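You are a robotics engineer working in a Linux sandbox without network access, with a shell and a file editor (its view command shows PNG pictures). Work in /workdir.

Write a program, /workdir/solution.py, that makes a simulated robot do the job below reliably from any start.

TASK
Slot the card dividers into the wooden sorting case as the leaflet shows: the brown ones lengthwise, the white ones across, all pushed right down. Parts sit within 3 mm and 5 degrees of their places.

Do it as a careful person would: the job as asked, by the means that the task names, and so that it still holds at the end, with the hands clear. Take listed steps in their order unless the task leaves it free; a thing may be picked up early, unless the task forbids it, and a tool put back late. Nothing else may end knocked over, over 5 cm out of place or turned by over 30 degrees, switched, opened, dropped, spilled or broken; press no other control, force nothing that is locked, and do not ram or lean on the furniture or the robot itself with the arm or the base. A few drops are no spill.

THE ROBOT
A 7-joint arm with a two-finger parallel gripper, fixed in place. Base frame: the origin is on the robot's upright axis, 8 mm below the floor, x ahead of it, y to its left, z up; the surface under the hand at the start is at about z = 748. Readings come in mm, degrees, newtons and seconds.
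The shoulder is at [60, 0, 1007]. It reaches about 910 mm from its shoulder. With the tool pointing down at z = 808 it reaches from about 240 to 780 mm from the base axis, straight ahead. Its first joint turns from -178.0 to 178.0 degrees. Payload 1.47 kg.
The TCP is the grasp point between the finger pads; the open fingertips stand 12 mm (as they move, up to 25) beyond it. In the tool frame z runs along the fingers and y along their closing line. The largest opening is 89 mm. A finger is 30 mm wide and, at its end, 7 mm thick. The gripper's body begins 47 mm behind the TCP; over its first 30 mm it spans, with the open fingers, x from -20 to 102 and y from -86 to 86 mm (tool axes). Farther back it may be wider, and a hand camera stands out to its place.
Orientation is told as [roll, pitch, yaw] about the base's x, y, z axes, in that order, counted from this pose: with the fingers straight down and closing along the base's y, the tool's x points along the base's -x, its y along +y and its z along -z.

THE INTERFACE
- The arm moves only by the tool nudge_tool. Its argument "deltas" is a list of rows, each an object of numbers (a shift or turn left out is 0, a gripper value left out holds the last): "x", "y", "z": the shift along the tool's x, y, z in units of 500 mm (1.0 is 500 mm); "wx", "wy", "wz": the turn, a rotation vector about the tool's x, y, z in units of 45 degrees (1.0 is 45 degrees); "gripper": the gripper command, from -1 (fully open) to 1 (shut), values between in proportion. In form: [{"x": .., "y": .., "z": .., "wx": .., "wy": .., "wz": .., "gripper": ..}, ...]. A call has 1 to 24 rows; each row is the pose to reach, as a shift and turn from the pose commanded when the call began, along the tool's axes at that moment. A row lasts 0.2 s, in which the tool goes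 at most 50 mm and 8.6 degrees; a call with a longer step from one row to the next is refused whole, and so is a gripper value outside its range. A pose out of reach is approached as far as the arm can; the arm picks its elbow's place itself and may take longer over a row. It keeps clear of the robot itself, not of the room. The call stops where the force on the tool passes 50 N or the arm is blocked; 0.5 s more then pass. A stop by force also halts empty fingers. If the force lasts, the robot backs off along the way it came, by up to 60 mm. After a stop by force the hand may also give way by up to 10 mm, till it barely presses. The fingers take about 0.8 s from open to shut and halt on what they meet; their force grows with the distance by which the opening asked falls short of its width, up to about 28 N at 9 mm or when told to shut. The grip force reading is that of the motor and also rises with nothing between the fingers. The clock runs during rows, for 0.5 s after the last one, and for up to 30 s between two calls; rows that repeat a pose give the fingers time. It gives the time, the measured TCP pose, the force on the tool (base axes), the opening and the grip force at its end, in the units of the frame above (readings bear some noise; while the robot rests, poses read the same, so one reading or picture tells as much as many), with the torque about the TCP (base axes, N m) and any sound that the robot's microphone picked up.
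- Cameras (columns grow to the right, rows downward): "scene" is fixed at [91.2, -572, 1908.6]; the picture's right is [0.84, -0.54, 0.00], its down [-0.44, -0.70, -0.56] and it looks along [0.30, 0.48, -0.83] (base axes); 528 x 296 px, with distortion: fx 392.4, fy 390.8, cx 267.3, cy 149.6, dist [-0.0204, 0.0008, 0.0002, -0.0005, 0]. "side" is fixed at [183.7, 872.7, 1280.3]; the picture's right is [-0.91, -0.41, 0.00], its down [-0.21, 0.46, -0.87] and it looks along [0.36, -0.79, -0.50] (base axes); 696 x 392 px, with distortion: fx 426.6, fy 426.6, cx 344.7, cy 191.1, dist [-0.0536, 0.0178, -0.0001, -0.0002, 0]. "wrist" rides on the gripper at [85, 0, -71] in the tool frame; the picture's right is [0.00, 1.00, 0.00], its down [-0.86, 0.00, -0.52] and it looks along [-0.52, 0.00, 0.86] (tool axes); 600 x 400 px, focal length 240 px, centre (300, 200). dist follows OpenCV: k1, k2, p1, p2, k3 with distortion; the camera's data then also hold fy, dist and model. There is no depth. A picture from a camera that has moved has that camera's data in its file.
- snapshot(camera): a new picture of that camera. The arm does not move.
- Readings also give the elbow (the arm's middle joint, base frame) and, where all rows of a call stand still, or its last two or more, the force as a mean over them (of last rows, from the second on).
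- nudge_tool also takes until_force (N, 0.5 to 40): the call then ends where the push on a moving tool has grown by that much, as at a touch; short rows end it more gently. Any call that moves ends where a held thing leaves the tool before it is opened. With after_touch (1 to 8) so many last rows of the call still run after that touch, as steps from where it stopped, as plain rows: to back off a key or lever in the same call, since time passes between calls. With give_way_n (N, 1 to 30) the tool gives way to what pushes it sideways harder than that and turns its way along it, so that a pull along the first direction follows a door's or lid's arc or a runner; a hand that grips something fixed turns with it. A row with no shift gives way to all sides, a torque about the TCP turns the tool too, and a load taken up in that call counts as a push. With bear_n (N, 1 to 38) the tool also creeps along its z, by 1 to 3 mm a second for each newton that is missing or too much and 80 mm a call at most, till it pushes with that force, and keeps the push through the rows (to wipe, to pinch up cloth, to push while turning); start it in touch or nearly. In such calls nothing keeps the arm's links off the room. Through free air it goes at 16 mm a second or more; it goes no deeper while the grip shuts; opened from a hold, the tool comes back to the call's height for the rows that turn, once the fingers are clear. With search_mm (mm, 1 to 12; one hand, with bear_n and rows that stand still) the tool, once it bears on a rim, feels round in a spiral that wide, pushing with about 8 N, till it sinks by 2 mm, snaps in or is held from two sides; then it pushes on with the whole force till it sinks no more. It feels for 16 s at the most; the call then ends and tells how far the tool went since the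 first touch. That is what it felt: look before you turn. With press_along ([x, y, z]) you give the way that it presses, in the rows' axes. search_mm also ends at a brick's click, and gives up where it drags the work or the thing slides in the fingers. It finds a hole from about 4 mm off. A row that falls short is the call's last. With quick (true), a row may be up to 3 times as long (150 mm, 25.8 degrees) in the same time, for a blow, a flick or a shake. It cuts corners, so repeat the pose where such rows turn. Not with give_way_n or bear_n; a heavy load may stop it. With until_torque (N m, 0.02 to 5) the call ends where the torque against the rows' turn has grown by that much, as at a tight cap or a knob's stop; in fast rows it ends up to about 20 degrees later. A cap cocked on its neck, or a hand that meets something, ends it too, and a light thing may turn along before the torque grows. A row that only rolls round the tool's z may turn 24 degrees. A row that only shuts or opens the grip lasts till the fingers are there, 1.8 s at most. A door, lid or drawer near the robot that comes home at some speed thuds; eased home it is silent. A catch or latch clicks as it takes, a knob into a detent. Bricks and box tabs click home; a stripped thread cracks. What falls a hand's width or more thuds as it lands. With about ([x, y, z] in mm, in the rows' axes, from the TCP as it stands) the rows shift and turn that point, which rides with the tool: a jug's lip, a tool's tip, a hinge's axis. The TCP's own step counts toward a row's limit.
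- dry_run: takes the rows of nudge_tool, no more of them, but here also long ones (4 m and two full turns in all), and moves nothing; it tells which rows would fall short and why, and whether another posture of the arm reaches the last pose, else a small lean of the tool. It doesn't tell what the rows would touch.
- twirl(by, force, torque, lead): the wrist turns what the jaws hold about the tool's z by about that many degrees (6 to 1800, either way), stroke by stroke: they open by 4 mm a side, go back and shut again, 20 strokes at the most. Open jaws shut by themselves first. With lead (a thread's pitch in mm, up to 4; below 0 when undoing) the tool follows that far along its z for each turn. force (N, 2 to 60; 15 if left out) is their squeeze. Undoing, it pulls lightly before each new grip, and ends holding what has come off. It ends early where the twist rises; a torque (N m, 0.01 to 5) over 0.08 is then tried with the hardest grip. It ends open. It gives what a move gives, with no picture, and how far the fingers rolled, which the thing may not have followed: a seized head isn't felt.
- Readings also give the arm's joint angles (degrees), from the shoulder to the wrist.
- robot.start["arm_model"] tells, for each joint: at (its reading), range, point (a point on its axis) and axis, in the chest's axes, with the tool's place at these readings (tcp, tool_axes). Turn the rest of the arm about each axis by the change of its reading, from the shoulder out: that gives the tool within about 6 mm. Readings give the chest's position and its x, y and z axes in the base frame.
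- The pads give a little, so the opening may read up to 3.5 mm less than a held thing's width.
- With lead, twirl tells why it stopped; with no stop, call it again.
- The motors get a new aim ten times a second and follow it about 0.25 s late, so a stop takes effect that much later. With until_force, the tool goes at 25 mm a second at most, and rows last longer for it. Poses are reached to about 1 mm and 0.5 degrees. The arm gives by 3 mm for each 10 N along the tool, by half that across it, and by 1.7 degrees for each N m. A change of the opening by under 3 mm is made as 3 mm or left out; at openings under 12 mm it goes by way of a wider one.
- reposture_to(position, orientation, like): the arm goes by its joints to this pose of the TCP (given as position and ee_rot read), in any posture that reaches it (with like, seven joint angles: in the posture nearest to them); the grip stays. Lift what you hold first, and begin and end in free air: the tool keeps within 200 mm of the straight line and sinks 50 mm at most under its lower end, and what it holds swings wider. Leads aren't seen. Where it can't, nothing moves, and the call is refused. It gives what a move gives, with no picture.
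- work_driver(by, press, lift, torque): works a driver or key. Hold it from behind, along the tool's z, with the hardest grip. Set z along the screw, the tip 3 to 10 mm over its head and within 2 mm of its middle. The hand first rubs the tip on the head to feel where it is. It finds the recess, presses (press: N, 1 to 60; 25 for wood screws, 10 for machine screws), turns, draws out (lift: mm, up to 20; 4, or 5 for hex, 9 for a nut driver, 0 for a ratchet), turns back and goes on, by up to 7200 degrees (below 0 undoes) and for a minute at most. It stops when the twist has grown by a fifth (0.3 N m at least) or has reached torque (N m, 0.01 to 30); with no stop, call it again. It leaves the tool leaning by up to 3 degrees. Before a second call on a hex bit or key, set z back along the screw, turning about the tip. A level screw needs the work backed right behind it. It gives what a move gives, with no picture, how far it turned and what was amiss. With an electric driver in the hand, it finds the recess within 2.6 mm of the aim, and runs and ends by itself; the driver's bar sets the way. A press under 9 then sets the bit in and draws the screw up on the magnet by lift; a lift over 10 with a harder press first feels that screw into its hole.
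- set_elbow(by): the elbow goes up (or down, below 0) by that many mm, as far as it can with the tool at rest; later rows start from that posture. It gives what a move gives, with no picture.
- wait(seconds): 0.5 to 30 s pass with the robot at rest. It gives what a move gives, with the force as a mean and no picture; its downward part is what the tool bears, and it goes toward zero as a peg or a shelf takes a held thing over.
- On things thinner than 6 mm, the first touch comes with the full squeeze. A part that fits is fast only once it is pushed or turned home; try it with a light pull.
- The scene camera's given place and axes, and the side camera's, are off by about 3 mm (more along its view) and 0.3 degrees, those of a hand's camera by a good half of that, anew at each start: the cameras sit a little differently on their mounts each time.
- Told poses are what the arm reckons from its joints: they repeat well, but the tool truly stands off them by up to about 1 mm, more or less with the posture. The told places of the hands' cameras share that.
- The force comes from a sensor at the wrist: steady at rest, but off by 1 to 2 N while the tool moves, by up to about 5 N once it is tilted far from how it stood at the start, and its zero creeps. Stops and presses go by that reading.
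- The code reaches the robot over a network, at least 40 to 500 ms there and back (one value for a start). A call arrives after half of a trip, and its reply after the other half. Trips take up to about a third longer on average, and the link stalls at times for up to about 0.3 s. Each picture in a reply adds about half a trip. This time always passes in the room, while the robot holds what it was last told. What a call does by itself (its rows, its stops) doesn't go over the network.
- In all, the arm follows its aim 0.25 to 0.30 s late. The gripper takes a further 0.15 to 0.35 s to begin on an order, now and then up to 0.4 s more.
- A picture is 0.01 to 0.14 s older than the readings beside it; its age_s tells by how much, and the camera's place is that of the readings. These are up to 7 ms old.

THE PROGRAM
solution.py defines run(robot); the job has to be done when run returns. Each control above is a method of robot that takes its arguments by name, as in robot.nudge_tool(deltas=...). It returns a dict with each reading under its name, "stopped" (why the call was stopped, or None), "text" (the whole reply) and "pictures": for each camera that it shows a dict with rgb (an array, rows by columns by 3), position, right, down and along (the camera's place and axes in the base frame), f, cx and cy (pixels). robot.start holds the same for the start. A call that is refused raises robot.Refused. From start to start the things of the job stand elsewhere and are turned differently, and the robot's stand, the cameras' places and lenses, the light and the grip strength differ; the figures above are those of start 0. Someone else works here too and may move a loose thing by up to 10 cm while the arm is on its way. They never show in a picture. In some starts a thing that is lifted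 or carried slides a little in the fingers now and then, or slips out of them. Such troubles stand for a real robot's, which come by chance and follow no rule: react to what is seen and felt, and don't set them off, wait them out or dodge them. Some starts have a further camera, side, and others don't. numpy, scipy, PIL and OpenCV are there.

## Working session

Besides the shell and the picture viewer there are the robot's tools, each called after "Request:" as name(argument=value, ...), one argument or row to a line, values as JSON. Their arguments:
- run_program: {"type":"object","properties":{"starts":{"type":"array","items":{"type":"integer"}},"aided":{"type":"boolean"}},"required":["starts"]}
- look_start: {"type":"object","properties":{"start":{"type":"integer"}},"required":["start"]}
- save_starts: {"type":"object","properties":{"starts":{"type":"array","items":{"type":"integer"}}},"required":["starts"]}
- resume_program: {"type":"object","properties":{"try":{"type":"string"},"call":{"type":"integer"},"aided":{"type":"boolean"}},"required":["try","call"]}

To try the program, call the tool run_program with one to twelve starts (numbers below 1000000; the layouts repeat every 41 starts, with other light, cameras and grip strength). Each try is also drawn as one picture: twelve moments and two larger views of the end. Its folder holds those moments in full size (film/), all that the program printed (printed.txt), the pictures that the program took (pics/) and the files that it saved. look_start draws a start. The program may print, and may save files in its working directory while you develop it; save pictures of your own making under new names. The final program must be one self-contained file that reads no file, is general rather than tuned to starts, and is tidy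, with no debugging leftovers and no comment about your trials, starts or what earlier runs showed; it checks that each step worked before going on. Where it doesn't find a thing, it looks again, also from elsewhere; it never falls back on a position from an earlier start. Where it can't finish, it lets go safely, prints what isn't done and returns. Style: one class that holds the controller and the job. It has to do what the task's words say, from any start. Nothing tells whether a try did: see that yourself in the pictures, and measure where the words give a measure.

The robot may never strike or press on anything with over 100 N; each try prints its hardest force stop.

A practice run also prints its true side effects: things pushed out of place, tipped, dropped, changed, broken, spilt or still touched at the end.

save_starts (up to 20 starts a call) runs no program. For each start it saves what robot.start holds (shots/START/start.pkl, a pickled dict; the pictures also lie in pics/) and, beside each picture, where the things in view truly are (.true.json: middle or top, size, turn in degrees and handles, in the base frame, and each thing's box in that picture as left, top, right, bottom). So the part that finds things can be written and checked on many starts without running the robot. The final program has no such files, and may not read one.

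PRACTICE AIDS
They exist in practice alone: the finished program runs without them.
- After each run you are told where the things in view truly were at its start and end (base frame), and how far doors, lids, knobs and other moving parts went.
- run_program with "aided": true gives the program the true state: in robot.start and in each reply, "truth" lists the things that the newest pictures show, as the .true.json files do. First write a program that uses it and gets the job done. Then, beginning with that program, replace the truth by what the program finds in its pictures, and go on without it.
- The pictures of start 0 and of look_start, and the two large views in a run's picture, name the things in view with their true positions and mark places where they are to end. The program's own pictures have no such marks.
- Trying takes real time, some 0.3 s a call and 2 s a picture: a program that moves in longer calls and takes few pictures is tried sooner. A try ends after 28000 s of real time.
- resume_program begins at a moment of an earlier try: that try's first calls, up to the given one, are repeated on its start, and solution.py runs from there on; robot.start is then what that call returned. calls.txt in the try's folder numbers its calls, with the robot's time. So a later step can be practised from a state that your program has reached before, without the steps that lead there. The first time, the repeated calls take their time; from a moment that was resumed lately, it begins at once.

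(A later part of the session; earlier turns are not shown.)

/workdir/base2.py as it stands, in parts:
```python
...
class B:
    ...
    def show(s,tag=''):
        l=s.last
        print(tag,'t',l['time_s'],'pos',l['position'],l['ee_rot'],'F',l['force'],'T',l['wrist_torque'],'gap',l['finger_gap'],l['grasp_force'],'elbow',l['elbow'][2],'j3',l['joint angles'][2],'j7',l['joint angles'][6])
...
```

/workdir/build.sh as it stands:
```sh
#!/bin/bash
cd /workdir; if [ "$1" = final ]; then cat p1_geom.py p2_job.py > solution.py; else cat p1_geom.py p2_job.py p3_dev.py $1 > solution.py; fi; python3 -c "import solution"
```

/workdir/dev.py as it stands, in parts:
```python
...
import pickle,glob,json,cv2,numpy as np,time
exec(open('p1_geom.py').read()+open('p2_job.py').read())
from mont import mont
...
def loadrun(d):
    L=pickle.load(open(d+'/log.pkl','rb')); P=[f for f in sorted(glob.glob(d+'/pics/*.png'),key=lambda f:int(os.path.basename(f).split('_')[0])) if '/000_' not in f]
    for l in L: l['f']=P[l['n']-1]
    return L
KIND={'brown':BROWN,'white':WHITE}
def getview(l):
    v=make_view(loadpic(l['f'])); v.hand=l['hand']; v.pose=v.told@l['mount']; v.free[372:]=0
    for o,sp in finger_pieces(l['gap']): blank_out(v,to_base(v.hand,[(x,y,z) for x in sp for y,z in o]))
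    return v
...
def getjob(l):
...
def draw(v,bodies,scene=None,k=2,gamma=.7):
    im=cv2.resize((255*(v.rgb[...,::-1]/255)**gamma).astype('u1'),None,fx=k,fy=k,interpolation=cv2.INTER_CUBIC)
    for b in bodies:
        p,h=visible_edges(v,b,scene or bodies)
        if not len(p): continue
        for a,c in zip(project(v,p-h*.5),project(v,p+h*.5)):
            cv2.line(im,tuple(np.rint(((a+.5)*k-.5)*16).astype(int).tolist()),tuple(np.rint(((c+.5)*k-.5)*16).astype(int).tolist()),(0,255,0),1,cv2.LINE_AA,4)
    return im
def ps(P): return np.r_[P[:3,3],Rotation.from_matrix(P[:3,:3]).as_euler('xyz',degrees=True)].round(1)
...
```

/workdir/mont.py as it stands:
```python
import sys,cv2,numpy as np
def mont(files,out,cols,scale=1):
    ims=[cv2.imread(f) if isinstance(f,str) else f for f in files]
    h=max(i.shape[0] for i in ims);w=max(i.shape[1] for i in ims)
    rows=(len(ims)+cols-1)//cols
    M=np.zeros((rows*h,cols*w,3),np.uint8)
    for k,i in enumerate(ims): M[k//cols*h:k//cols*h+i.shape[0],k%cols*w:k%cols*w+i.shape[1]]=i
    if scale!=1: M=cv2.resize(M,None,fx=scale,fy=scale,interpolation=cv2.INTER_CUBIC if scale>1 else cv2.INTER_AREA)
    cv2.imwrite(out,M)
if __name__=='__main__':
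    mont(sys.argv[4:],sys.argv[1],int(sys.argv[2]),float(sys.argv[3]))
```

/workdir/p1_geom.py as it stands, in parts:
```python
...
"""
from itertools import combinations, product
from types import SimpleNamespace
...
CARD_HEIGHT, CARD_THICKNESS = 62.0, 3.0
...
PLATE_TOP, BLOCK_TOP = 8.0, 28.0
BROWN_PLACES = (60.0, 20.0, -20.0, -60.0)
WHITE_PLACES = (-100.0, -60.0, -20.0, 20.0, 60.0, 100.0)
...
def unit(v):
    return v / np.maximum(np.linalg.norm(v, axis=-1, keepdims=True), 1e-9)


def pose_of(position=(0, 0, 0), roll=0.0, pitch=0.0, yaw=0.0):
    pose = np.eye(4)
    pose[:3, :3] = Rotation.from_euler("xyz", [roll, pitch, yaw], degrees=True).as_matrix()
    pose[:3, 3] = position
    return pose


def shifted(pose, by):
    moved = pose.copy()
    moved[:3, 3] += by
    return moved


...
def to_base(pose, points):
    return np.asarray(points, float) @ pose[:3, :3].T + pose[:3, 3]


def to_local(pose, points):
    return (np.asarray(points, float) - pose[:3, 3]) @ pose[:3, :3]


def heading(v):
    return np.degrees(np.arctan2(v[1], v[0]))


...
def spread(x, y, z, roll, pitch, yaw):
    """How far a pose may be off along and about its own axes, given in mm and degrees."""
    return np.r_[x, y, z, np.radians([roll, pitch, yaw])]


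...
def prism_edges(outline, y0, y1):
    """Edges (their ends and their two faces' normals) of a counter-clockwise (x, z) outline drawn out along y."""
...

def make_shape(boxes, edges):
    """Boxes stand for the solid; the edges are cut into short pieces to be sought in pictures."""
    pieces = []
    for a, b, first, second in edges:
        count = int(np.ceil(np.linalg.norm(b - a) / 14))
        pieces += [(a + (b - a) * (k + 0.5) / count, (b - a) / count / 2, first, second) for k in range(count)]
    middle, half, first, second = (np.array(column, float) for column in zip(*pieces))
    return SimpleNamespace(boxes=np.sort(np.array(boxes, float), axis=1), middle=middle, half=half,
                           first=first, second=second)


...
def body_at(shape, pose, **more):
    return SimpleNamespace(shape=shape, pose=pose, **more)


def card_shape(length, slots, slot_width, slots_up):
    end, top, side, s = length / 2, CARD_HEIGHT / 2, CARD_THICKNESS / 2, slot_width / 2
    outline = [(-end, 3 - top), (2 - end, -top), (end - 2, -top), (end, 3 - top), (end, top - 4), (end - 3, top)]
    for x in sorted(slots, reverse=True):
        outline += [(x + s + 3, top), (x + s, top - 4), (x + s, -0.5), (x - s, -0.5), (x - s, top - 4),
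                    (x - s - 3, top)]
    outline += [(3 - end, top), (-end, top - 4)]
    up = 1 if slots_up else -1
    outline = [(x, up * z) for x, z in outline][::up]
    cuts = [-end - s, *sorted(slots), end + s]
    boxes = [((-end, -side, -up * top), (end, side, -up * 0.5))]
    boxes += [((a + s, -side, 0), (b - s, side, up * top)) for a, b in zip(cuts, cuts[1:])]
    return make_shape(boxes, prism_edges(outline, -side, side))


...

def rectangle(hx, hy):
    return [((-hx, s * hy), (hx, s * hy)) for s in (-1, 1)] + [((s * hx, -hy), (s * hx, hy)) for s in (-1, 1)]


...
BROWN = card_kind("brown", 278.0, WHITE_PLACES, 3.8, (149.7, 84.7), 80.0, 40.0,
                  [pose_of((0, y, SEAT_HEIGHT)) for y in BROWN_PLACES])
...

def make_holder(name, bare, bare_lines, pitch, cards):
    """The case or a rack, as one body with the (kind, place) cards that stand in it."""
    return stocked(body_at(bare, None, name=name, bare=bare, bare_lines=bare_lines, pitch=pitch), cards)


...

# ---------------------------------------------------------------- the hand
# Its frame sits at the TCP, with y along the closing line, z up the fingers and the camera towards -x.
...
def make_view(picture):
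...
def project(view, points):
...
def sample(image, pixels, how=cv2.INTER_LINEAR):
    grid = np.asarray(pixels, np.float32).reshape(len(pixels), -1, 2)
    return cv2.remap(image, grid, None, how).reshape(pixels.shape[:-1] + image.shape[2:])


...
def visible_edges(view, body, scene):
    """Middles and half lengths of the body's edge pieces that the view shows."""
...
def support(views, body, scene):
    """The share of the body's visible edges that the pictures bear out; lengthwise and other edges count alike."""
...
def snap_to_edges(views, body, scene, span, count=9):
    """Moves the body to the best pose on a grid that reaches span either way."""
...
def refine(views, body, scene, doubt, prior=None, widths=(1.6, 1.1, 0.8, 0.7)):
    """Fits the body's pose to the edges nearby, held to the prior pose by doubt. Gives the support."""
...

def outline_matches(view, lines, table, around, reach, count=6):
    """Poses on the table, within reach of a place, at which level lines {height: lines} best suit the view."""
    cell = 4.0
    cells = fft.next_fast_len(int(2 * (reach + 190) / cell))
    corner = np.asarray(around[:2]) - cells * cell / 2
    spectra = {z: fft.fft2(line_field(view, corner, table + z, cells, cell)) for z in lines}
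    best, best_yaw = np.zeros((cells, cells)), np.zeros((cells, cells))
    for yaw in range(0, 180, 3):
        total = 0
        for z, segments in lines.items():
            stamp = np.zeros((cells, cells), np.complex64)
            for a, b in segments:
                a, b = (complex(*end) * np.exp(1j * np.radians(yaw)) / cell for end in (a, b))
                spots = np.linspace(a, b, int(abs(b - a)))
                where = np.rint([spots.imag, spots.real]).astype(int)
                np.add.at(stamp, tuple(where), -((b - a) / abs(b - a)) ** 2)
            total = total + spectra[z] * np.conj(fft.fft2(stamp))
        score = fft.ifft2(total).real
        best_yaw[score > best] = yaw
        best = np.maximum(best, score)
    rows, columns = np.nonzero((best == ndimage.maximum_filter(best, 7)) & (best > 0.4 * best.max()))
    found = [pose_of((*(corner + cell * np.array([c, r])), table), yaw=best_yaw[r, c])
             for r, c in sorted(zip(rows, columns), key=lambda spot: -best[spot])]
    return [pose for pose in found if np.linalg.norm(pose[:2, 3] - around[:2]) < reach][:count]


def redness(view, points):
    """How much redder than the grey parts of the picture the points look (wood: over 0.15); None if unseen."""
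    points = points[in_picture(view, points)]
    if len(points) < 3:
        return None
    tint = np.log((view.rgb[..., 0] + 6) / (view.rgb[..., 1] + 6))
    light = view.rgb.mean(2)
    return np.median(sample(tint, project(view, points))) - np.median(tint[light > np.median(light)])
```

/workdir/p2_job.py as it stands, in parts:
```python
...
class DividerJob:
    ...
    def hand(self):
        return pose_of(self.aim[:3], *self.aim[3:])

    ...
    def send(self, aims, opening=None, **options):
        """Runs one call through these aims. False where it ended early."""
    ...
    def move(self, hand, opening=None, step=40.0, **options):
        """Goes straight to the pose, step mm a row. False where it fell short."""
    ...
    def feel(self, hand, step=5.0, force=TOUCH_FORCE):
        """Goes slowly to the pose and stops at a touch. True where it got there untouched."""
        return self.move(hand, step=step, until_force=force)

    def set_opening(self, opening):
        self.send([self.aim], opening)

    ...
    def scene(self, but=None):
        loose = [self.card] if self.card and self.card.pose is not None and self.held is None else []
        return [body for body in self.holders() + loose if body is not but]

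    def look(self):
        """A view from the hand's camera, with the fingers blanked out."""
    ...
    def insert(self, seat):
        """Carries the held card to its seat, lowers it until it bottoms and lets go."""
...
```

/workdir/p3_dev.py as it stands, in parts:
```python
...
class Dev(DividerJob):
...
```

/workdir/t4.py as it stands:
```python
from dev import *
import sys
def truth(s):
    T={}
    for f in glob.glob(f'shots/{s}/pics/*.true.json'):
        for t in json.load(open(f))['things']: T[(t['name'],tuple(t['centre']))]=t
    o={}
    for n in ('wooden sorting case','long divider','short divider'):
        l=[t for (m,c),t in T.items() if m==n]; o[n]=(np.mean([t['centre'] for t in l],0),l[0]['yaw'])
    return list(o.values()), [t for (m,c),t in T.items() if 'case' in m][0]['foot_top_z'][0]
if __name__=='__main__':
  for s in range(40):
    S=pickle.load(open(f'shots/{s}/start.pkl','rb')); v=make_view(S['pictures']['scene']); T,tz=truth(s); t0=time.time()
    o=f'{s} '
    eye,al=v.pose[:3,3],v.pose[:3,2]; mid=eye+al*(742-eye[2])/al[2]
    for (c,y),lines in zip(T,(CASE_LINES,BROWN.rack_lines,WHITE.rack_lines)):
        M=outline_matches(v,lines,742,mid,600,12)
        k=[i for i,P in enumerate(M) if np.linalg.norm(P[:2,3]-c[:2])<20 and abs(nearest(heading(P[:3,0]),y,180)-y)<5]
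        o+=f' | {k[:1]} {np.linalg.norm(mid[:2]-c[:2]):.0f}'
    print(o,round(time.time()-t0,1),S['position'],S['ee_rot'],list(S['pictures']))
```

View /workdir/m1.png

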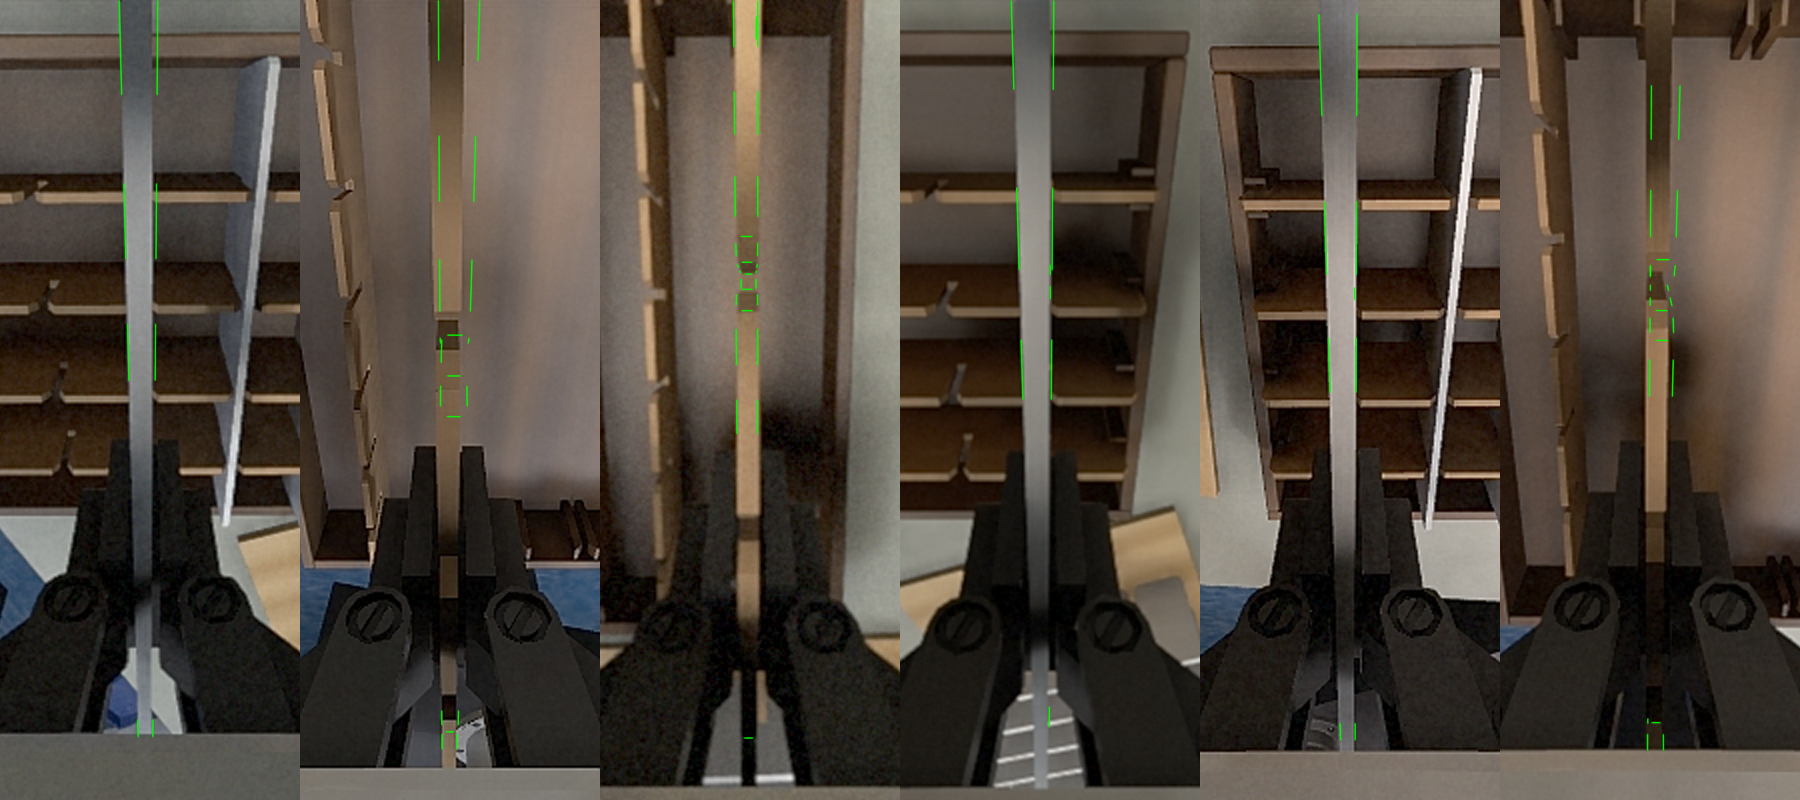

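```bash
cd /workdir && python3 - <<'EOF'
s=open('p1_geom.py').read()
s=s.replace("def make_shape(boxes, edges):","def make_shape(boxes, edges, piece=14.0):").replace("np.linalg.norm(b - a) / 14)","np.linalg.norm(b - a) / piece)")
s=s.replace("def card_shape(length, slots, slot_width, slots_up):","def card_shape(length, slots, slot_width, slots_up, piece):").replace("prism_edges(outline, -side, side))","prism_edges(outline, -side, side), piece)")
s=s.replace('''    return SimpleNamespace(
        name=name, length=length, seats=seats, shape=card_shape(length, slots, slot_width, name == "brown"),''','''    shape, fine_shape = (card_shape(length, slots, slot_width, name == "brown", piece) for piece in (14.0, 2.0))
    return SimpleNamespace(
        name=name, length=length, seats=seats, shape=shape, fine_shape=fine_shape,''')
open('p1_geom.py','w').write(s)
EOF
cat > t7.py <<'EOF'
from dev import *
R=[]
for d in sorted(glob.glob('runs/01[01]_*')):
  for i,l in enumerate(loadrun(d)):
    if l['held'] is None or l['gap']>10: continue
    v=getview(l); K=KIND[l['card'][0]]; P0=v.hand@l['held']; T=[]
    for slide in (0,7,16,27,40):
        b=body_at(K.fine_shape,shifted(P0,-slide*Z)); prior=b.pose
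        snap_to_edges([v],b,[],spread(0,1,5,0,0,0),11)
        if K is BROWN: snap_to_edges([v],b,[],spread(3,0,0,0,0,0),25)
        q=refine([v],b,[],spread(1.5,.5,5,.1,2,.3),prior); T.append((q,slide,b.pose))
    q,s,P=max(T,key=lambda t:t[0]-t[1]*.001)
    t=min(l['truth'],key=lambda t:np.linalg.norm(t['centre']-P0[:3,3]))
    e=ps(np.linalg.inv(P0)@P); tr=to_local(P0,t['centre'])
    R.append(np.r_[K is BROWN,q,e[:3]-tr,e[4]])
    if abs(tr[2])>3 or np.abs(R[-1][2:]).max()>2.2 or abs(e[4])>1 or q<.55: print(d[9:],i,K.name,round(q,2),s,e,tr,t['tilt'])
R=np.array(R)
for k in (0,1): print(R[R[:,0]==k].mean(0),R[R[:,0]==k].std(0))
EOF
time python3 t7.py
```

```text
start0 31 white 0.93 0 [ 0.1  0.  -5.1 -0.  -0.6 -0.1] [-0.28 -0.53 -7.18] 0
start16 28 white 0.85 0 [ 0.  -0.3 -4.   0.  -0.6 -0.2] [-1.74 -0.59 -4.85] 0
start20 13 brown 0.8 0 [-0.6 -0.2 -3.3  0.  -0.6 -0.1] [-0.87 -0.41 -4.56] 0
start20 28 white 0.93 0 [ 0.1 -0.3 -7.2  0.1 -0.9  0.1] [-1.85  0.16 -8.13] 0
start22 10 brown 0.83 7 [-0.7 -0.3 -6.1  0.   0.6  0.4] [ 0.82  0.65 -7.07] 0
start22 16 brown 0.85 0 [-0.9 -0.2 -4.9  0.   0.6  0.3] [ 0.92 -0.8  -5.98] 0
start23 19 white 0.94 16 [ 0.3  0.1 -0.7 -0.   1.3 -0.1] [ 0.18 -0.26  0.16] 0
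start23 22 white 0.92 0 [ 0.  -0.1 -3.8  0.  -0.2 -0.2] [-0.27 -0.25 -4.97] 0
start23 28 white 0.92 0 [ 0.  -0.1 -4.8  0.  -0.3 -0. ] [-0.2  -0.12 -5.92] 0
start24 19 white 0.94 0 [ 0.  -0.2 -6.2  0.  -0.5  0. ] [-0.64 -0.61 -8.25] 0
start7 10 brown 0.85 7 [-0.9 -0.4 -6.  -0.   0.9  0.2] [-1.31 -1.13 -6.16] 1
start7 13 brown 0.83 0 [-0.4 -0.5 -0.2 -0.1  1.   0. ] [-0.04 -1.69  2.  ] 0
[ 0.    0.92  0.75  0.07  0.25 -0.03] [0.   0.02 0.65 0.55 1.04 0.36]
[ 1.    0.8  -0.26  0.19  0.03  0.34] [0.   0.04 0.68 0.61 0.88 0.3 ]
real	0m9.409s
user	0m9.266s
sys	0m0.104s
```

```bash
cd /workdir && python3 - <<'EOF'
s=open('p1_geom.py').read()
a=s.index('def redness')
s=s[:a]+'''def doubled(lines):
    """The directions of picture lines as doubled angles, which are the same from either end."""
    x, y = np.moveaxis(unit(lines[..., 1, :] - lines[..., 0, :]), -1, 0)
    return np.stack([x * x - y * y, 2 * x * y], -1)


def line_map(view, lines, thickness):
    """A picture of the lines' directions."""
    image = np.zeros(view.free.shape + (2,), np.float32)
    for (a, b), direction in zip(np.rint(lines).astype(int).tolist(), doubled(lines).tolist()):
        cv2.line(image, a, b, direction, thickness)
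    return cv2.GaussianBlur(image, (0, 0), 1.2)


def agreement(image, lines, count=1):
    """How well each picture line runs along those of a line map, from 0 to 1."""
    shares = ((np.arange(count) + 0.5) / count)[:, None]
    pixels = lines[..., :1, :] * (1 - shares) + lines[..., 1:, :] * shares
    found, direction = sample(image, pixels, cv2.INTER_NEAREST), doubled(lines)[..., None, :]
    return np.maximum(8 * (found * direction).sum(-1) - 7 * np.linalg.norm(found, axis=-1), 0).mean(-1)


def unexplained_lines(view, scene):
    """The view's straight edges that no body of the scene accounts for, the longest last."""
    logs = np.log(view.rgb + 12)
    channels = (75 * (logs.mean(2) - 2.4), 128 + 90 * cv2.GaussianBlur(logs[..., 0] - logs[..., 2], (0, 0), 0.8))
    detector = cv2.createLineSegmentDetector()
    found = [detector.detect(np.clip(channel, 0, 255).astype(np.uint8))[0] for channel in channels]
    lines = np.concatenate([np.zeros((1, 2, 2))] + [part.reshape(-1, 2, 2) for part in found if part is not None])
    keep = sample(view.free, lines.mean(1), cv2.INTER_NEAREST) > 0
    for body in scene:
        points, half = visible_edges(view, body, scene)
        known = project(view, np.stack([points - half, points + half], 1))
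        known = known[np.linalg.norm(known[:, 1] - known[:, 0], axis=1).argsort()]
        keep &= agreement(line_map(view, known, 5), lines, 8) < 0.55
    return lines[keep][np.linalg.norm(lines[keep, 1] - lines[keep, 0], axis=1).argsort()]


def lines_in_space(views, lines):
    """Every stretch in space that a long line of one view and a long line of another could both show."""
    def rays(view, ends):
        ends = ends[np.linalg.norm(ends[:, 1] - ends[:, 0], axis=1) > 22]
        return np.insert((ends - view.centre) / view.focal, 2, 1, axis=-1) @ view.pose[:3, :3].T

    found = []
    for (view, ends), (other, other_ends) in permutations(zip(views, lines), 2):
        sights, eye = rays(view, ends), view.pose[:3, 3]
        planes, own_planes = (unit(np.cross(r[:, 0], r[:, 1])) for r in (rays(other, other_ends), sights))
        depth = (planes @ (other.pose[:3, 3] - eye) / (sights @ planes.T + 1e-9)).transpose(0, 2, 1)
        sound = (depth > 0).all(2) & (np.abs(own_planes @ planes.T) < 0.985)
        found.append((eye + depth[..., None] * sights[:, None])[sound])
    return np.concatenate(found)


def card_guesses(views, kind, scene, table, around, count=16):
    """Poses, in any attitude near a place, at which a card would account for unexplained edges."""
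    lines = [unexplained_lines(view, scene) for view in views]
    maps = [line_map(view, found, 3) for view, found in zip(views, lines)]

    def merit(ends, samples=1):
        shares = sum(agreement(image, project(view, ends), samples) for view, image in zip(views, maps))
        return shares, np.linalg.norm(ends[..., 1, :] - ends[..., 0, :], axis=-1)

    edges = lines_in_space(views, lines)
    edges = edges[(np.abs(edges[..., 2] - table - 70) < 75).all(1)
                  & (np.linalg.norm((edges - around)[..., :2], axis=2) < 380).all(1)
                  & (np.linalg.norm(edges[:, 1] - edges[:, 0], axis=1) < kind.length + 10)]
    if not len(edges):
        return []
    shares, lengths = merit(edges, 12)
    edges = edges[np.argsort((1.3 - shares) * lengths)]
    face = kind.shape.second[:, 1] > 0.5
    outline = (kind.shape.middle[face, None] * (1, 0, 1) + np.array([[-1], [1]]) * kind.shape.half[face, None])
    guesses = []
    while len(edges) and len(guesses) < count:
        a, b = edges[0]
        along, play = unit(b - a), (kind.length - np.linalg.norm(b - a)) / 2 + 6
        frame = pose_of((a + b) / 2, pitch=-np.degrees(np.arcsin(along[2])), yaw=heading(along))
        poses = [frame @ pose_of(roll=roll) @ pose_of((x, 0, side * CARD_HEIGHT / 2))
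                 for roll in range(0, 360, 4) for side in (-1, 1) for x in np.linspace(-play, play, 3)]
        for moves in (np.arange(-2 * play, 2 * play, 2), [0]):
            scores = np.prod(merit(np.array([to_base(pose, outline) for pose in poses])), axis=0).sum(1)
            best = [poses[k] for k in np.argsort(-scores)[:6]]
            poses = [shifted(pose, x * along) for pose in best for x in moves]
        guesses.append((scores.max(), best[0]))
        edges = edges[np.linalg.norm(to_local(frame, edges)[..., 1:], axis=2).max(1) > 5]
    return [pose for _, pose in sorted(guesses, key=lambda guess: -guess[0])[:5]]
'''
s=s.replace("from itertools import combinations, product","from itertools import permutations, product")
s=s.replace('''# ---------------------------------------------------------------- the hand''','''def card_points(kind):
    """Points all over a card's middle plane, slots left out."""
    xs, zs = np.linspace(-0.5, 0.5, 111) * (kind.length - 3), np.linspace(-0.5, 0.5, 21) * (CARD_HEIGHT - 3)
    points = np.array([(x, 0, z) for x in xs for z in zs])[:, None]
    return points[((points >= kind.shape.boxes[:, 0]) & (points <= kind.shape.boxes[:, 1])).all(2).any(1), 0]


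def clearance(points, bodies, limit=8.0):
    """How near the points come to the bodies, up to a limit; below 0 where they lie inside."""
    room = limit
    for body in bodies:
        local, (low, high) = to_local(body.pose, points), body.shape.boxes.transpose(1, 0, 2)
        local = local[((local > low.min(0) - room) & (local < high.max(0) + room)).all(1)]
        if len(local):
            near = ((low < local.max(0) + room) & (high > local.min(0) - room)).all(1)
            room = np.maximum(low[near] - local[:, None], local[:, None] - high[near]).max(2).min(initial=room)
    return room


# ---------------------------------------------------------------- the hand''')
open('p1_geom.py','w').write(s)
EOF
cat > t7.py <<'EOF'
from dev import *
ims=[]
for d in ('010_start5','011_start7','011_start17','011_start22','011_start23'):
    L=loadrun('runs/'+d); j=getjob(L[-1]); V=[getview(l) for l in L[-4:]]; t0=time.time(); K=j.card.kind
    G=card_guesses(V,K,j.scene(),j.table,L[-3]['aim'][:3]); print(d,round(time.time()-t0,1)); R=[]
    for P in G:
        b=body_at(K.shape,P); snap_to_edges(V,b,j.scene(),spread(2,3,3,4,1,1),3); q=refine(V,b,j.scene(),spread(5,5,5,5,3,3),widths=(2.5,2,1.5,1,.8,.7))
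        print('   ',ps(P),ps(b.pose),round(q,2),round(clearance(to_base(b.pose,card_points(K)),j.scene()),1)); R.append((q,b))
    b=max(R,key=lambda r:r[0])[1]
    im=draw(V[1],[b],j.scene(),k=1)
    for a,c in unexplained_lines(V[1],j.scene()).astype(int).tolist(): cv2.line(im,a,c,(0,0,255),1)
    ims.append(im)
mont(ims,'m1.png',3)
EOF
time python3 t7.py
```

```text
010_start5 1.8
    [ 384.   567.3  741.8  -92.     0.1 -138.1] [ 384.4  567.3  742.6  -89.7    0.1 -138.2] 0.67 3.2
    [243.6 332.1 714.9 140.   -1.4 -48.6] [243.  329.1 713.2 139.4   1.2 -50.5] 0.38 8.0
    [244.8 334.  717.9 140.   -0.2 -49.5] [241.5 331.9 714.2 139.4   1.2 -50.5] 0.41 8.0
    [259.5 319.  719.2 140.    0.6 -50.6] [255.2 314.7 713.1 139.3   1.  -50.2] 0.36 8.0
    [242.2 344.6 721.8 140.   -1.1 -48.4] [237.1 337.  713.1 139.4   1.  -49.7] 0.36 8.0
011_start7 1.2
    [533.2 434.2 766.8 -88.    0.2  60. ] [533.5 434.1 766.6 -90.6  -0.1  59.9] 0.92 1.7
    [ 531.3  434.9  764.6   92.     0.8 -120.5] [ 533.5  434.1  766.6   90.6    0.1 -120.1] 0.92 1.7
    [422.7 170.9 714.1 -44.    0.1 -36.9] [423.1 171.5 716.4 -44.6   0.6 -37.4] 0.48 8.0
    [401.3 188.9 716.9 -44.   -1.4 -36. ] [400.4 189.6 717.3 -44.6   0.5 -37.4] 0.48 8.0
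    [417.3 256.9 780.9 -84.  -44.8  45.1] [418.4 256.6 782.3 -84.3 -45.2  45.3] 0.4 8.0
011_start17 2.0
    [ 448.   504.4  781.     0.     0.7 -164.2] [ 449.2  504.3  788.4   -0.1   -0.  -164.1] 0.83 1.7
    [213.3 408.8 724.2 140.    0.2 -79.2] [213.9 409.7 725.8 139.8  -1.  -77.5] 0.36 8.0
    [209.1 443.  727.4 140.   -0.4 -79. ] [208.  440.4 726.9 139.6  -0.3 -79.1] 0.41 8.0
    [ 450.5  503.8  785.9    0.    -1.5 -163.7] [ 449.2  504.3  788.4   -0.1   -0.  -164.1] 0.83 1.7
    [ 450.8  503.6  786.2    0.    -0.2 -164. ] [ 449.2  504.3  788.4   -0.1   -0.  -164.1] 0.83 1.7
011_start22 1.1
    [562.3 -50.  780.5   4.   -2.4  49. ] [562.1 -50.  783.8   0.4  -2.8  49.2] 0.77 -4.0
    [562.3 -50.3 783.6   4.    0.7  49.2] [562.2 -50.1 787.    0.6  -0.4  49.3] 0.84 1.2
    [ 561.7  -50.4  777.6   -4.    -0.1 -130.9] [ 562.2  -49.9  780.9   -0.     0.2 -130.7] 0.78 -3.4
    [ 561.3  -50.5  780.    -4.    -1.9 -130.9] [ 562.2  -49.8  780.6   -0.1   -0.1 -130.6] 0.79 -3.5
    [ 562.1  -48.5  786.1    0.     0.6 -130.6] [ 562.2  -49.9  780.9   -0.     0.2 -130.6] 0.78 -3.4
011_start23 0.9
    [ 507.2 -246.8  780.1   -0.     0.2 -163.9] [ 509.5 -246.2  785.9    0.2   -0.  -163.9] 0.83 1.6
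    [ 508.8 -247.9  775.5    0.     0.1   16. ] [ 509.2 -246.2  781.2   -0.6   -2.1   16.2] 0.72 -4.0
    [ 508.  -244.8  785.5    0.    -0.1 -164. ] [ 509.4 -245.8  786.    -0.5    0.  -163.9] 0.78 0.9
    [ 505.5 -244.6  772.1    0.    -0.4   16. ] [ 508.6 -245.8  777.1    0.7    0.1   16.1] 0.68 -3.8
    [ 508.  -249.8  768.8    0.     0.4 -163.8] [ 509.6 -246.2  777.     0.4    0.1 -163.9] 0.7 -4.0
real	0m9.209s
user	0m8.901s
sys	0m0.319s
```

View /workdir/m1.png

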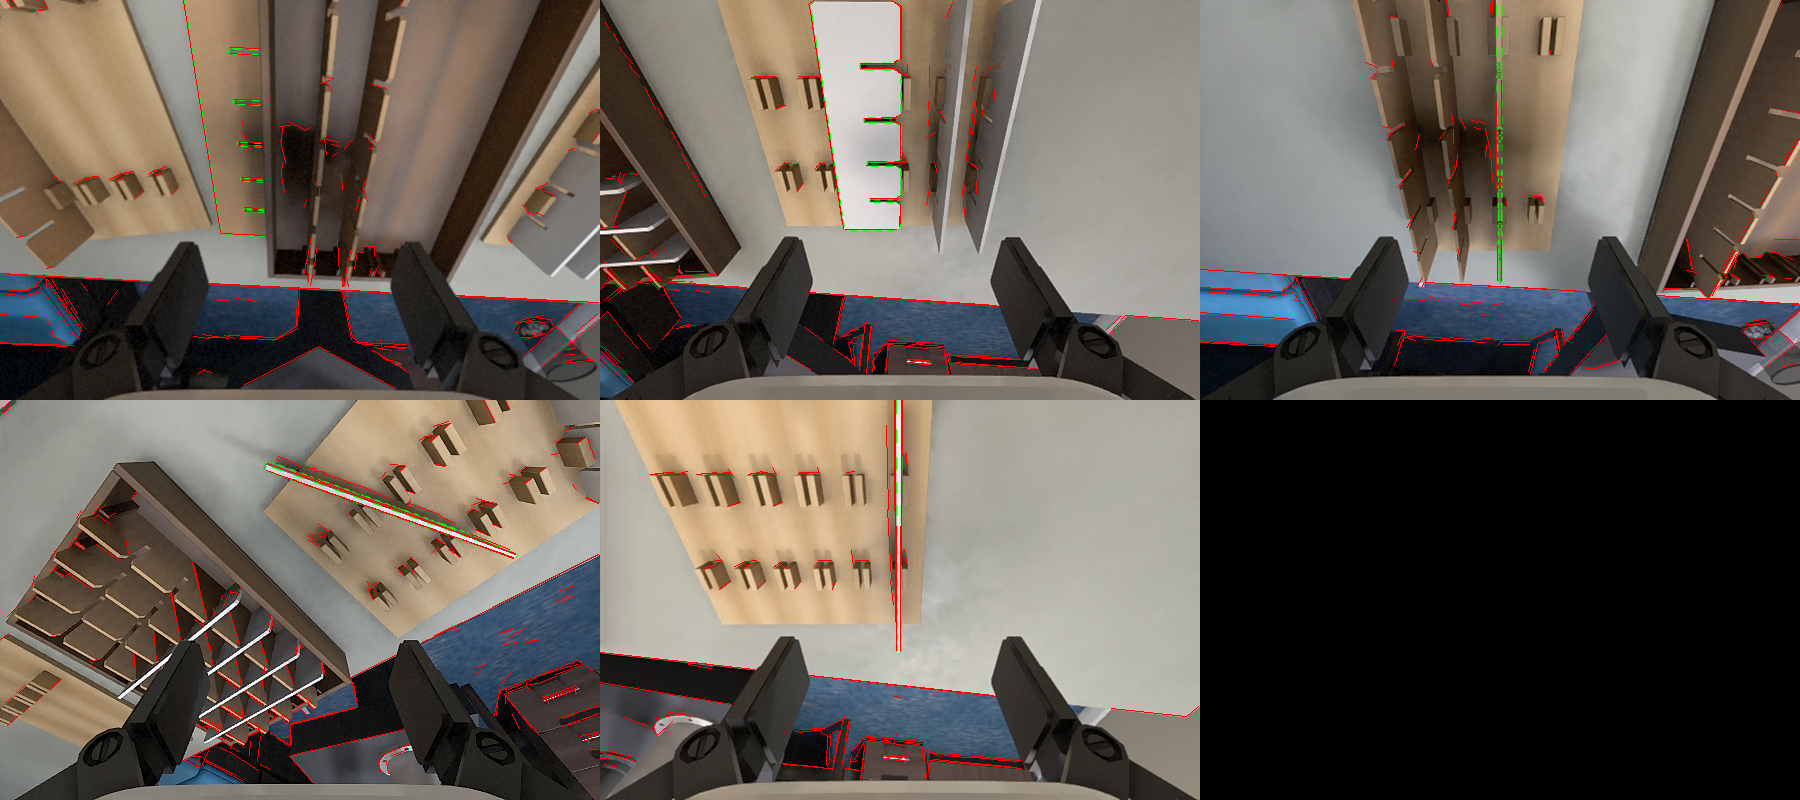

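```bash
cd /workdir && python3 - <<'EOF'
s=open('p1_geom.py').read()
s=s.replace('''def rectangle(hx''','''def leaflet_shape():
    """A board that leans back along x from its foot, with all the room under it counted as solid."""
    half, lean, top = LEAFLET_SIZE
    boxes = [((lean * k / 12 + 2, -half, 0), (lean + 60, half, top * (k + 1) / 12)) for k in range(12)]
    corners = np.array([(0, -half, 0), (0, half, 0), (lean, half, top), (lean, -half, top)])
    return make_shape(boxes, [(a, b, -X, Z) for a, b in zip(corners, np.roll(corners, 1, 0))])


def rectangle(hx''')
s=s.replace("BROWN_PLACES = (60","LEAFLET_SIZE = (210.0, 135.0, 265.0)    # half its width, how far its top leans back, its height\nBROWN_PLACES = (60")
s=s.replace('''

def make_holder''','''
LEAFLET_LINES = {z: [((x, -LEAFLET_SIZE[0]), (x, LEAFLET_SIZE[0]))] for x, z in ((0, 0), LEAFLET_SIZE[1:])}


def make_holder''').replace(")}\n\nLEAFLET_LINES",")}\nLEAFLET_LINES")
s=s.replace("def outline_matches(view, lines, table, around, reach, count=6):","def outline_matches(view, lines, table, around, reach, count):")
s=s.replace("    for yaw in range(0, 180, 3):","    for yaw in heading(around) + np.arange(-90, 90, 3):")
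open('p1_geom.py','w').write(s)
EOF
cat > t7.py <<'EOF'
from dev import *
from t4 import truth
ims=[];Q=[]
for s in range(40):
    S=pickle.load(open(f'shots/{s}/start.pkl','rb')); v=make_view(S['pictures']['scene']); T,tz=truth(s); R=[]
    for P in outline_matches(v,LEAFLET_LINES,tz,T[0][0],450,10):
        b=body_at(leaflet_shape(),P); snap_to_edges([v],b,[],spread(10,40,0,0,0,3),15); R.append((refine([v],b,[],spread(9,9,5,.5,.5,3)),b))
    q,b=max(R,key=lambda r:r[0]); q2=max([r[0] for r in R if np.linalg.norm(r[1].pose-b.pose)>15]+[0]); Q.append([q,q2,*to_local(b.pose,T[0][0])[:2]])
    ims.append((q,draw(v,[b],k=1)))
print(np.array(Q).T); mont([i for q,i in sorted(ims,key=lambda r:r[0])[:6]],'m1.png',3)
EOF
time python3 t7.py
```

```text
[[   0.78    0.83    0.79    0.77    0.79    0.76    0.5     0.57    0.69    0.84    0.81    0.42    0.78    0.67    0.8     0.78    0.91    0.91    0.52    0.79    0.66    0.56    0.51    0.61
     0.74    0.81    0.68    0.83    0.67    0.82    0.81    0.59    0.81    0.85    0.72    0.79    0.78    0.91    0.76    0.9 ]
 [   0.75    0.58    0.55    0.67    0.63    0.51    0.45    0.55    0.68    0.61    0.63    0.39    0.65    0.61    0.61    0.75    0.75    0.75    0.5     0.76    0.66    0.49    0.51    0.61
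     0.56    0.74    0.55    0.53    0.56    0.58    0.79    0.58    0.7     0.59    0.69    0.61    0.68    0.78    0.73    0.62]
 [-215.67 -178.06 -196.83 -220.05 -190.99 -235.97 -194.67  389.72  145.26 -175.73 -302.11 -117.38 -249.66  378.73 -232.78 -268.9   394.33 -190.45  215.47  419.55   66.41  238.69  419.91 -128.72
  -250.61 -291.49 -225.43 -269.41 -225.63 -251.59 -228.14  341.74 -306.22 -315.23 -269.57 -226.39 -273.54 -154.18  318.   -190.52]
 [  31.28  116.66   80.92   34.26   83.89   22.06  -90.    -21.43  204.     72.57 -111.87   -2.64   26.54  -81.51  171.57  136.46   27.95   86.94  117.33 -154.89  205.91  -71.15  -55.3    90.89
    27.35  -15.99   -2.57   23.7   -25.53  108.81   97.11 -133.55   57.73   -8.52  185.88   49.21   -3.33   65.6   -72.78  178.2 ]]
real	0m14.682s
user	0m14.073s
sys	0m0.818s
```

View /workdir/m1.png

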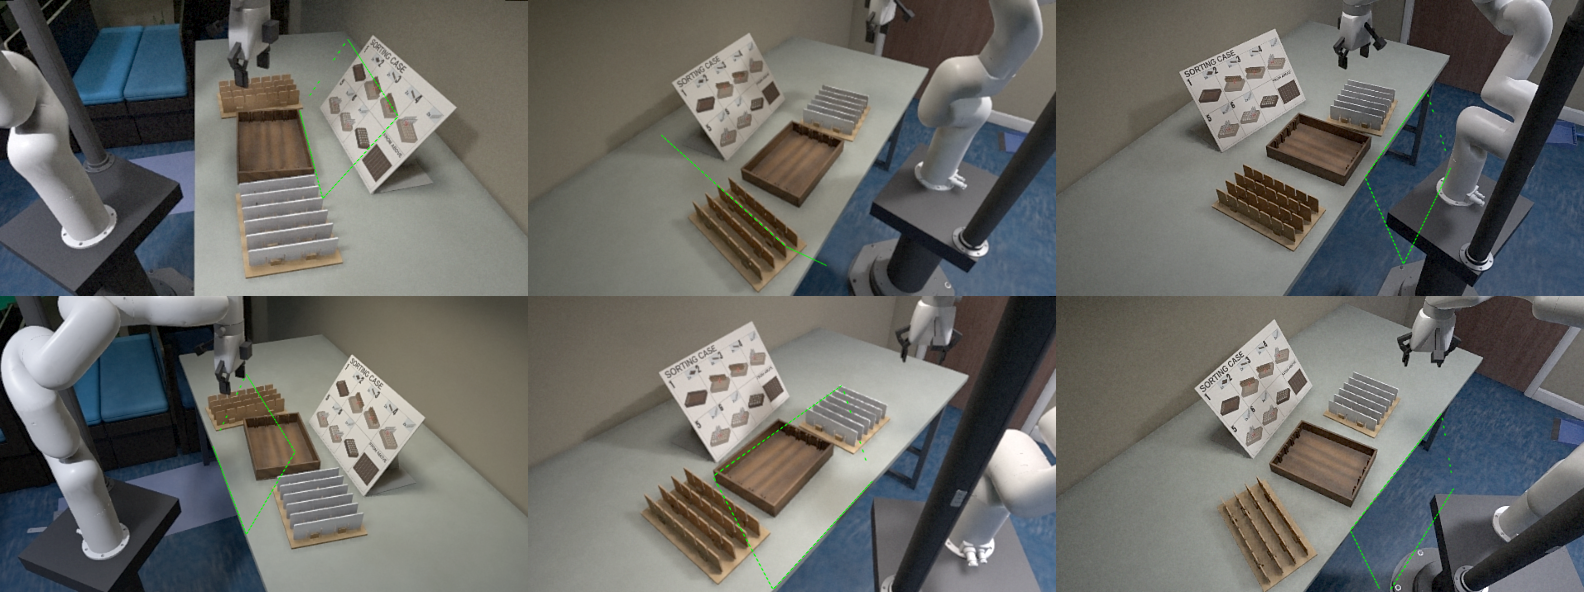

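```bash
cd /workdir && python3 - <<'EOF'
s=open('p1_geom.py').read()
a=s.index('LEAFLET_LINES'); b=s.index('\n',a)+1; s=s[:a]+s[b:]
s=s.replace("    for yaw in heading(around) + np.arange(-90, 90, 3):","    for yaw in range(0, 180, 3):")
s=s.replace('''def lines_in_space(''','''def find_leaflet(view, behind, outward):
    """The leaflet, which stands somewhere behind a place on the table and faces it; None where it doesn't show."""
    image = line_map(view, unexplained_lines(view, []), 5)
    outline = np.stack([LEAFLET_CORNERS, np.roll(LEAFLET_CORNERS, 1, 0)], 1)
    shifts = np.array(list(product(range(120, 460, 8), range(-280, 280, 8), [0])))
    trials = []
    for yaw in outward + np.arange(-45, 45, 2):
        frame = pose_of(behind, yaw=yaw)
        scores = np.sqrt(agreement(image, project(view, to_base(frame, outline + shifts[:, None, None])), 8)).sum(1)
        trials.append((scores.max(), frame @ pose_of(shifts[scores.argmax()])))
    leaflet = body_at(leaflet_shape(), max(trials, key=lambda trial: trial[0])[1])
    return leaflet if refine([view], leaflet, [], spread(9, 9, 5, 0.5, 0.5, 3), widths=(3, 2, 1)) > 0.55 else None


def lines_in_space(''')
a=s.index('def leaflet_shape'); b=s.index('def rectangle')
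s=s[:a]+'''def leaflet_shape():
    """A board that leans back along x from its foot, with all the room under it counted as solid."""
    lean, half, top = LEAFLET_CORNERS[2]
    boxes = [((lean * k / 24 - 1, -half, 0), (lean + 60, half, top * (k - 1) / 24)) for k in range(2, 25)]
    return make_shape(boxes, [(a, b, -X, Z) for a, b in zip(LEAFLET_CORNERS, np.roll(LEAFLET_CORNERS, 1, 0))])


'''+s[b:]
a=s.index('LEAFLET_SIZE ='); b=s.index('\n',a)
s=s[:a]+"LEAFLET_CORNERS = np.array([(0, -210, 0), (0, 210, 0), (135, 210, 265), (135, -210, 265)], float)"+s[b:]
open('p1_geom.py','w').write(s)
EOF
cat > t7.py <<'EOF'
from dev import *
from t4 import truth
ims=[];Q=[]
for s in range(40):
    S=pickle.load(open(f'shots/{s}/start.pkl','rb')); v=make_view(S['pictures']['scene']); T,tz=truth(s); out=heading(T[1][0]-T[2][0])-90
    b=find_leaflet(v,np.r_[T[0][0][:2],tz],out)
    Q.append([100*support([v],b,[]),*to_local(b.pose,T[0][0])[:2],heading(b.pose[:3,0])-out] if b else [0]*4)
print(np.array(Q).T.astype(int))
EOF
time python3 t7.py
```

```text
[[  91   85   90   92   86   89   78   92   90   84   84   93   84   90   84   84   92   91   92   83   91   84   90   85   84   92   84   92   92   87   84   85   83   89   84   92   83   88   92
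    91]
 [-200 -174 -180 -203 -176 -222 -211 -217 -216 -170 -291 -216 -241 -214 -220 -252 -245 -191 -164 -240 -278 -168 -241 -238 -230 -271 -210 -251 -234 -251 -214 -232 -292 -294 -251 -220 -261 -154 -249
  -192]
 [  37  109   83   30   88   30  127  107   84   70 -108   30   17  180  177  137   70   85  103  175   34  130  -21  140   26   -7   -5   27    9  104  105  -16   62   -4  181   45    2   65  -32
   176]
 [   0    0   -2   10   -4   -3    3    5    4   -2   -6    4  -14   10   17    1   -5    7   -4    7   -3   13   -7    0   -1  -13    0  -15  -10    1    0   -6   -8  -16    0    9   -8    0   -6
     7]]
real	0m19.531s
user	0m17.823s
sys	0m1.716s
```

```bash
cd /workdir && cat > x1.py <<'EOF'
def run(robot):
    j=Dev(robot); j.table=737
    H=pose_of((533.5,434.1,766.6+20.1-4),yaw=-120.1)
    j.move(shifted(H,80*Z),70); j.set_opening(70)
    for rows in ([dict(z=-.1),dict(x=.9),dict(x=.1)],[dict(x=-.9,wy=1.2)],[dict(wx=1.3)],[dict(wz=3.9),dict(wz=6)]):
        print(robot.dry_run(deltas=rows))
    j.feel(H)
    for w in (61,):
        j.set_opening(w); j.send([j.aim]); print(w,j.reading['finger_gap'],j.reading['grasp_force'])
    j.move(shifted(H,100*Z),step=15); print(j.reading['stopped'],j.reading['finger_gap'],j.reading['grasp_force']); j.look()
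    j.feel(H); j.set_opening(70); j.move(shifted(H,100*Z)); j.look()
EOF
./build.sh x1.py
```

```text
(no output)
```

Request:
resume_program(
  try="011_start7",
  call=176,
)

```text
start 7: the program ran to its end; ended at 323 s after 17 calls; force stops 0; side effects: none; picture: runs/012_start7/film.png
truly, at the start (base frame, mm): wooden sorting case middle [267.0, 572.0, 762.0], turned -115.0 degrees; long divider middle [-8.0, 787.0, 776.0], turned 38.0 degrees; long divider middle [16.0, 756.0, 776.0], turned 38.0 degrees; long divider middle [40.0, 724.0, 776.0], turned 38.0 degrees; long divider middle [65.0, 692.0, 776.0], turned 38.0 degrees; short divider middle [461.0, 476.0, 776.0], turned 60.0 degrees; short divider middle [494.0, 458.0, 776.0], turned 60.0 degrees; short divider middle [527.0, 439.0, 776.0], turned 60.0 degrees; short divider middle [560.0, 420.0, 776.0], turned 60.0 degrees; short divider middle [593.0, 401.0, 776.0], turned 60.0 degrees; short divider middle [626.0, 382.0, 776.0], turned 60.0 degrees; short divider rack middle [544.0, 429.0, 751.0], turned -30.0 degrees
truly, at the end (base frame, mm): wooden sorting case middle [267.0, 572.0, 762.0], turned -115.0 degrees; long divider middle [321.0, 546.0, 774.0], turned 65.0 degrees; long divider middle [285.0, 563.0, 774.0], turned 65.0 degrees; long divider middle [248.0, 580.0, 774.0], turned 65.0 degrees; long divider middle [213.0, 597.0, 774.0], turned 65.0 degrees; short divider middle [224.0, 480.0, 774.0], turned 155.0 degrees; short divider middle [240.0, 517.0, 774.0], turned 155.0 degrees; short divider middle [258.0, 553.0, 774.0], turned 155.0 degrees; short divider middle [534.0, 435.0, 767.0], turned 60.0 degrees; short divider middle [594.0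, 400.0, 776.0], turned 60.0 degrees; short divider middle [627.0, 381.0, 776.0], turned 60.0 degrees; short divider rack middle [544.0, 429.0, 751.0], turned -30.0 degrees; divider leaflet middle [510.0, 812.0, 870.0], turned -26.0 degrees
{'stopped': None, 'text': 'would fall short: row 2, 3 (row 2: the arm is stretched; short by 384.0 mm and 0.0 degrees; another posture of the arm reaches the last pose)', 'would fall short': 'row 2, 3 (row 2: the arm is stretched; short by 384.0 mm and 0.0 degrees; another posture of the arm reaches the last pose)', 'pictures': {}}
{'stopped': None, 'text': "would fall short: row 1 (row 1: the arm would meet the robot's body; short by 70.0 mm and 8.0 degrees; another posture of the arm reaches the last pose)", 'would fall short': "row 1 (row 1: the arm would meet the robot's body; short by 70.0 mm and 8.0 degrees; another posture of the arm reaches the last pose)", 'pictures': {}}
{'stopped': None, 'text': 'would fall short: row 1 (row 1: the arm is stretched; short by 2.0 mm and 10.0 degrees; no clear posture reaches the last pose from here; it does with the tool turned by [7.0, -4.0, -13.0] degrees about the base axes)', 'would fall short': 'row 1 (row 1: the arm is stretched; short by 2.0 mm and 10.0 degrees; no clear posture reaches the last pose from here; it does with the tool turned by [7.0, -4.0, -13.0] degrees about the base axes)', 'pictures': {}}
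{'stopped': None, 'text': 'would fall short: row 2 (row 2: joint 7 at its end (1 is at the shoulder); short by 0.0 mm and 45.0 degrees; another posture of the arm reaches the last pose)', 'would fall short': 'row 2 (row 2: joint 7 at its end (1 is at the shoulder); short by 0.0 mm and 45.0 degrees; another posture of the arm reaches the last pose)', 'pictures': {}}
61 62.0 2.3
None 62.0 1.8
```

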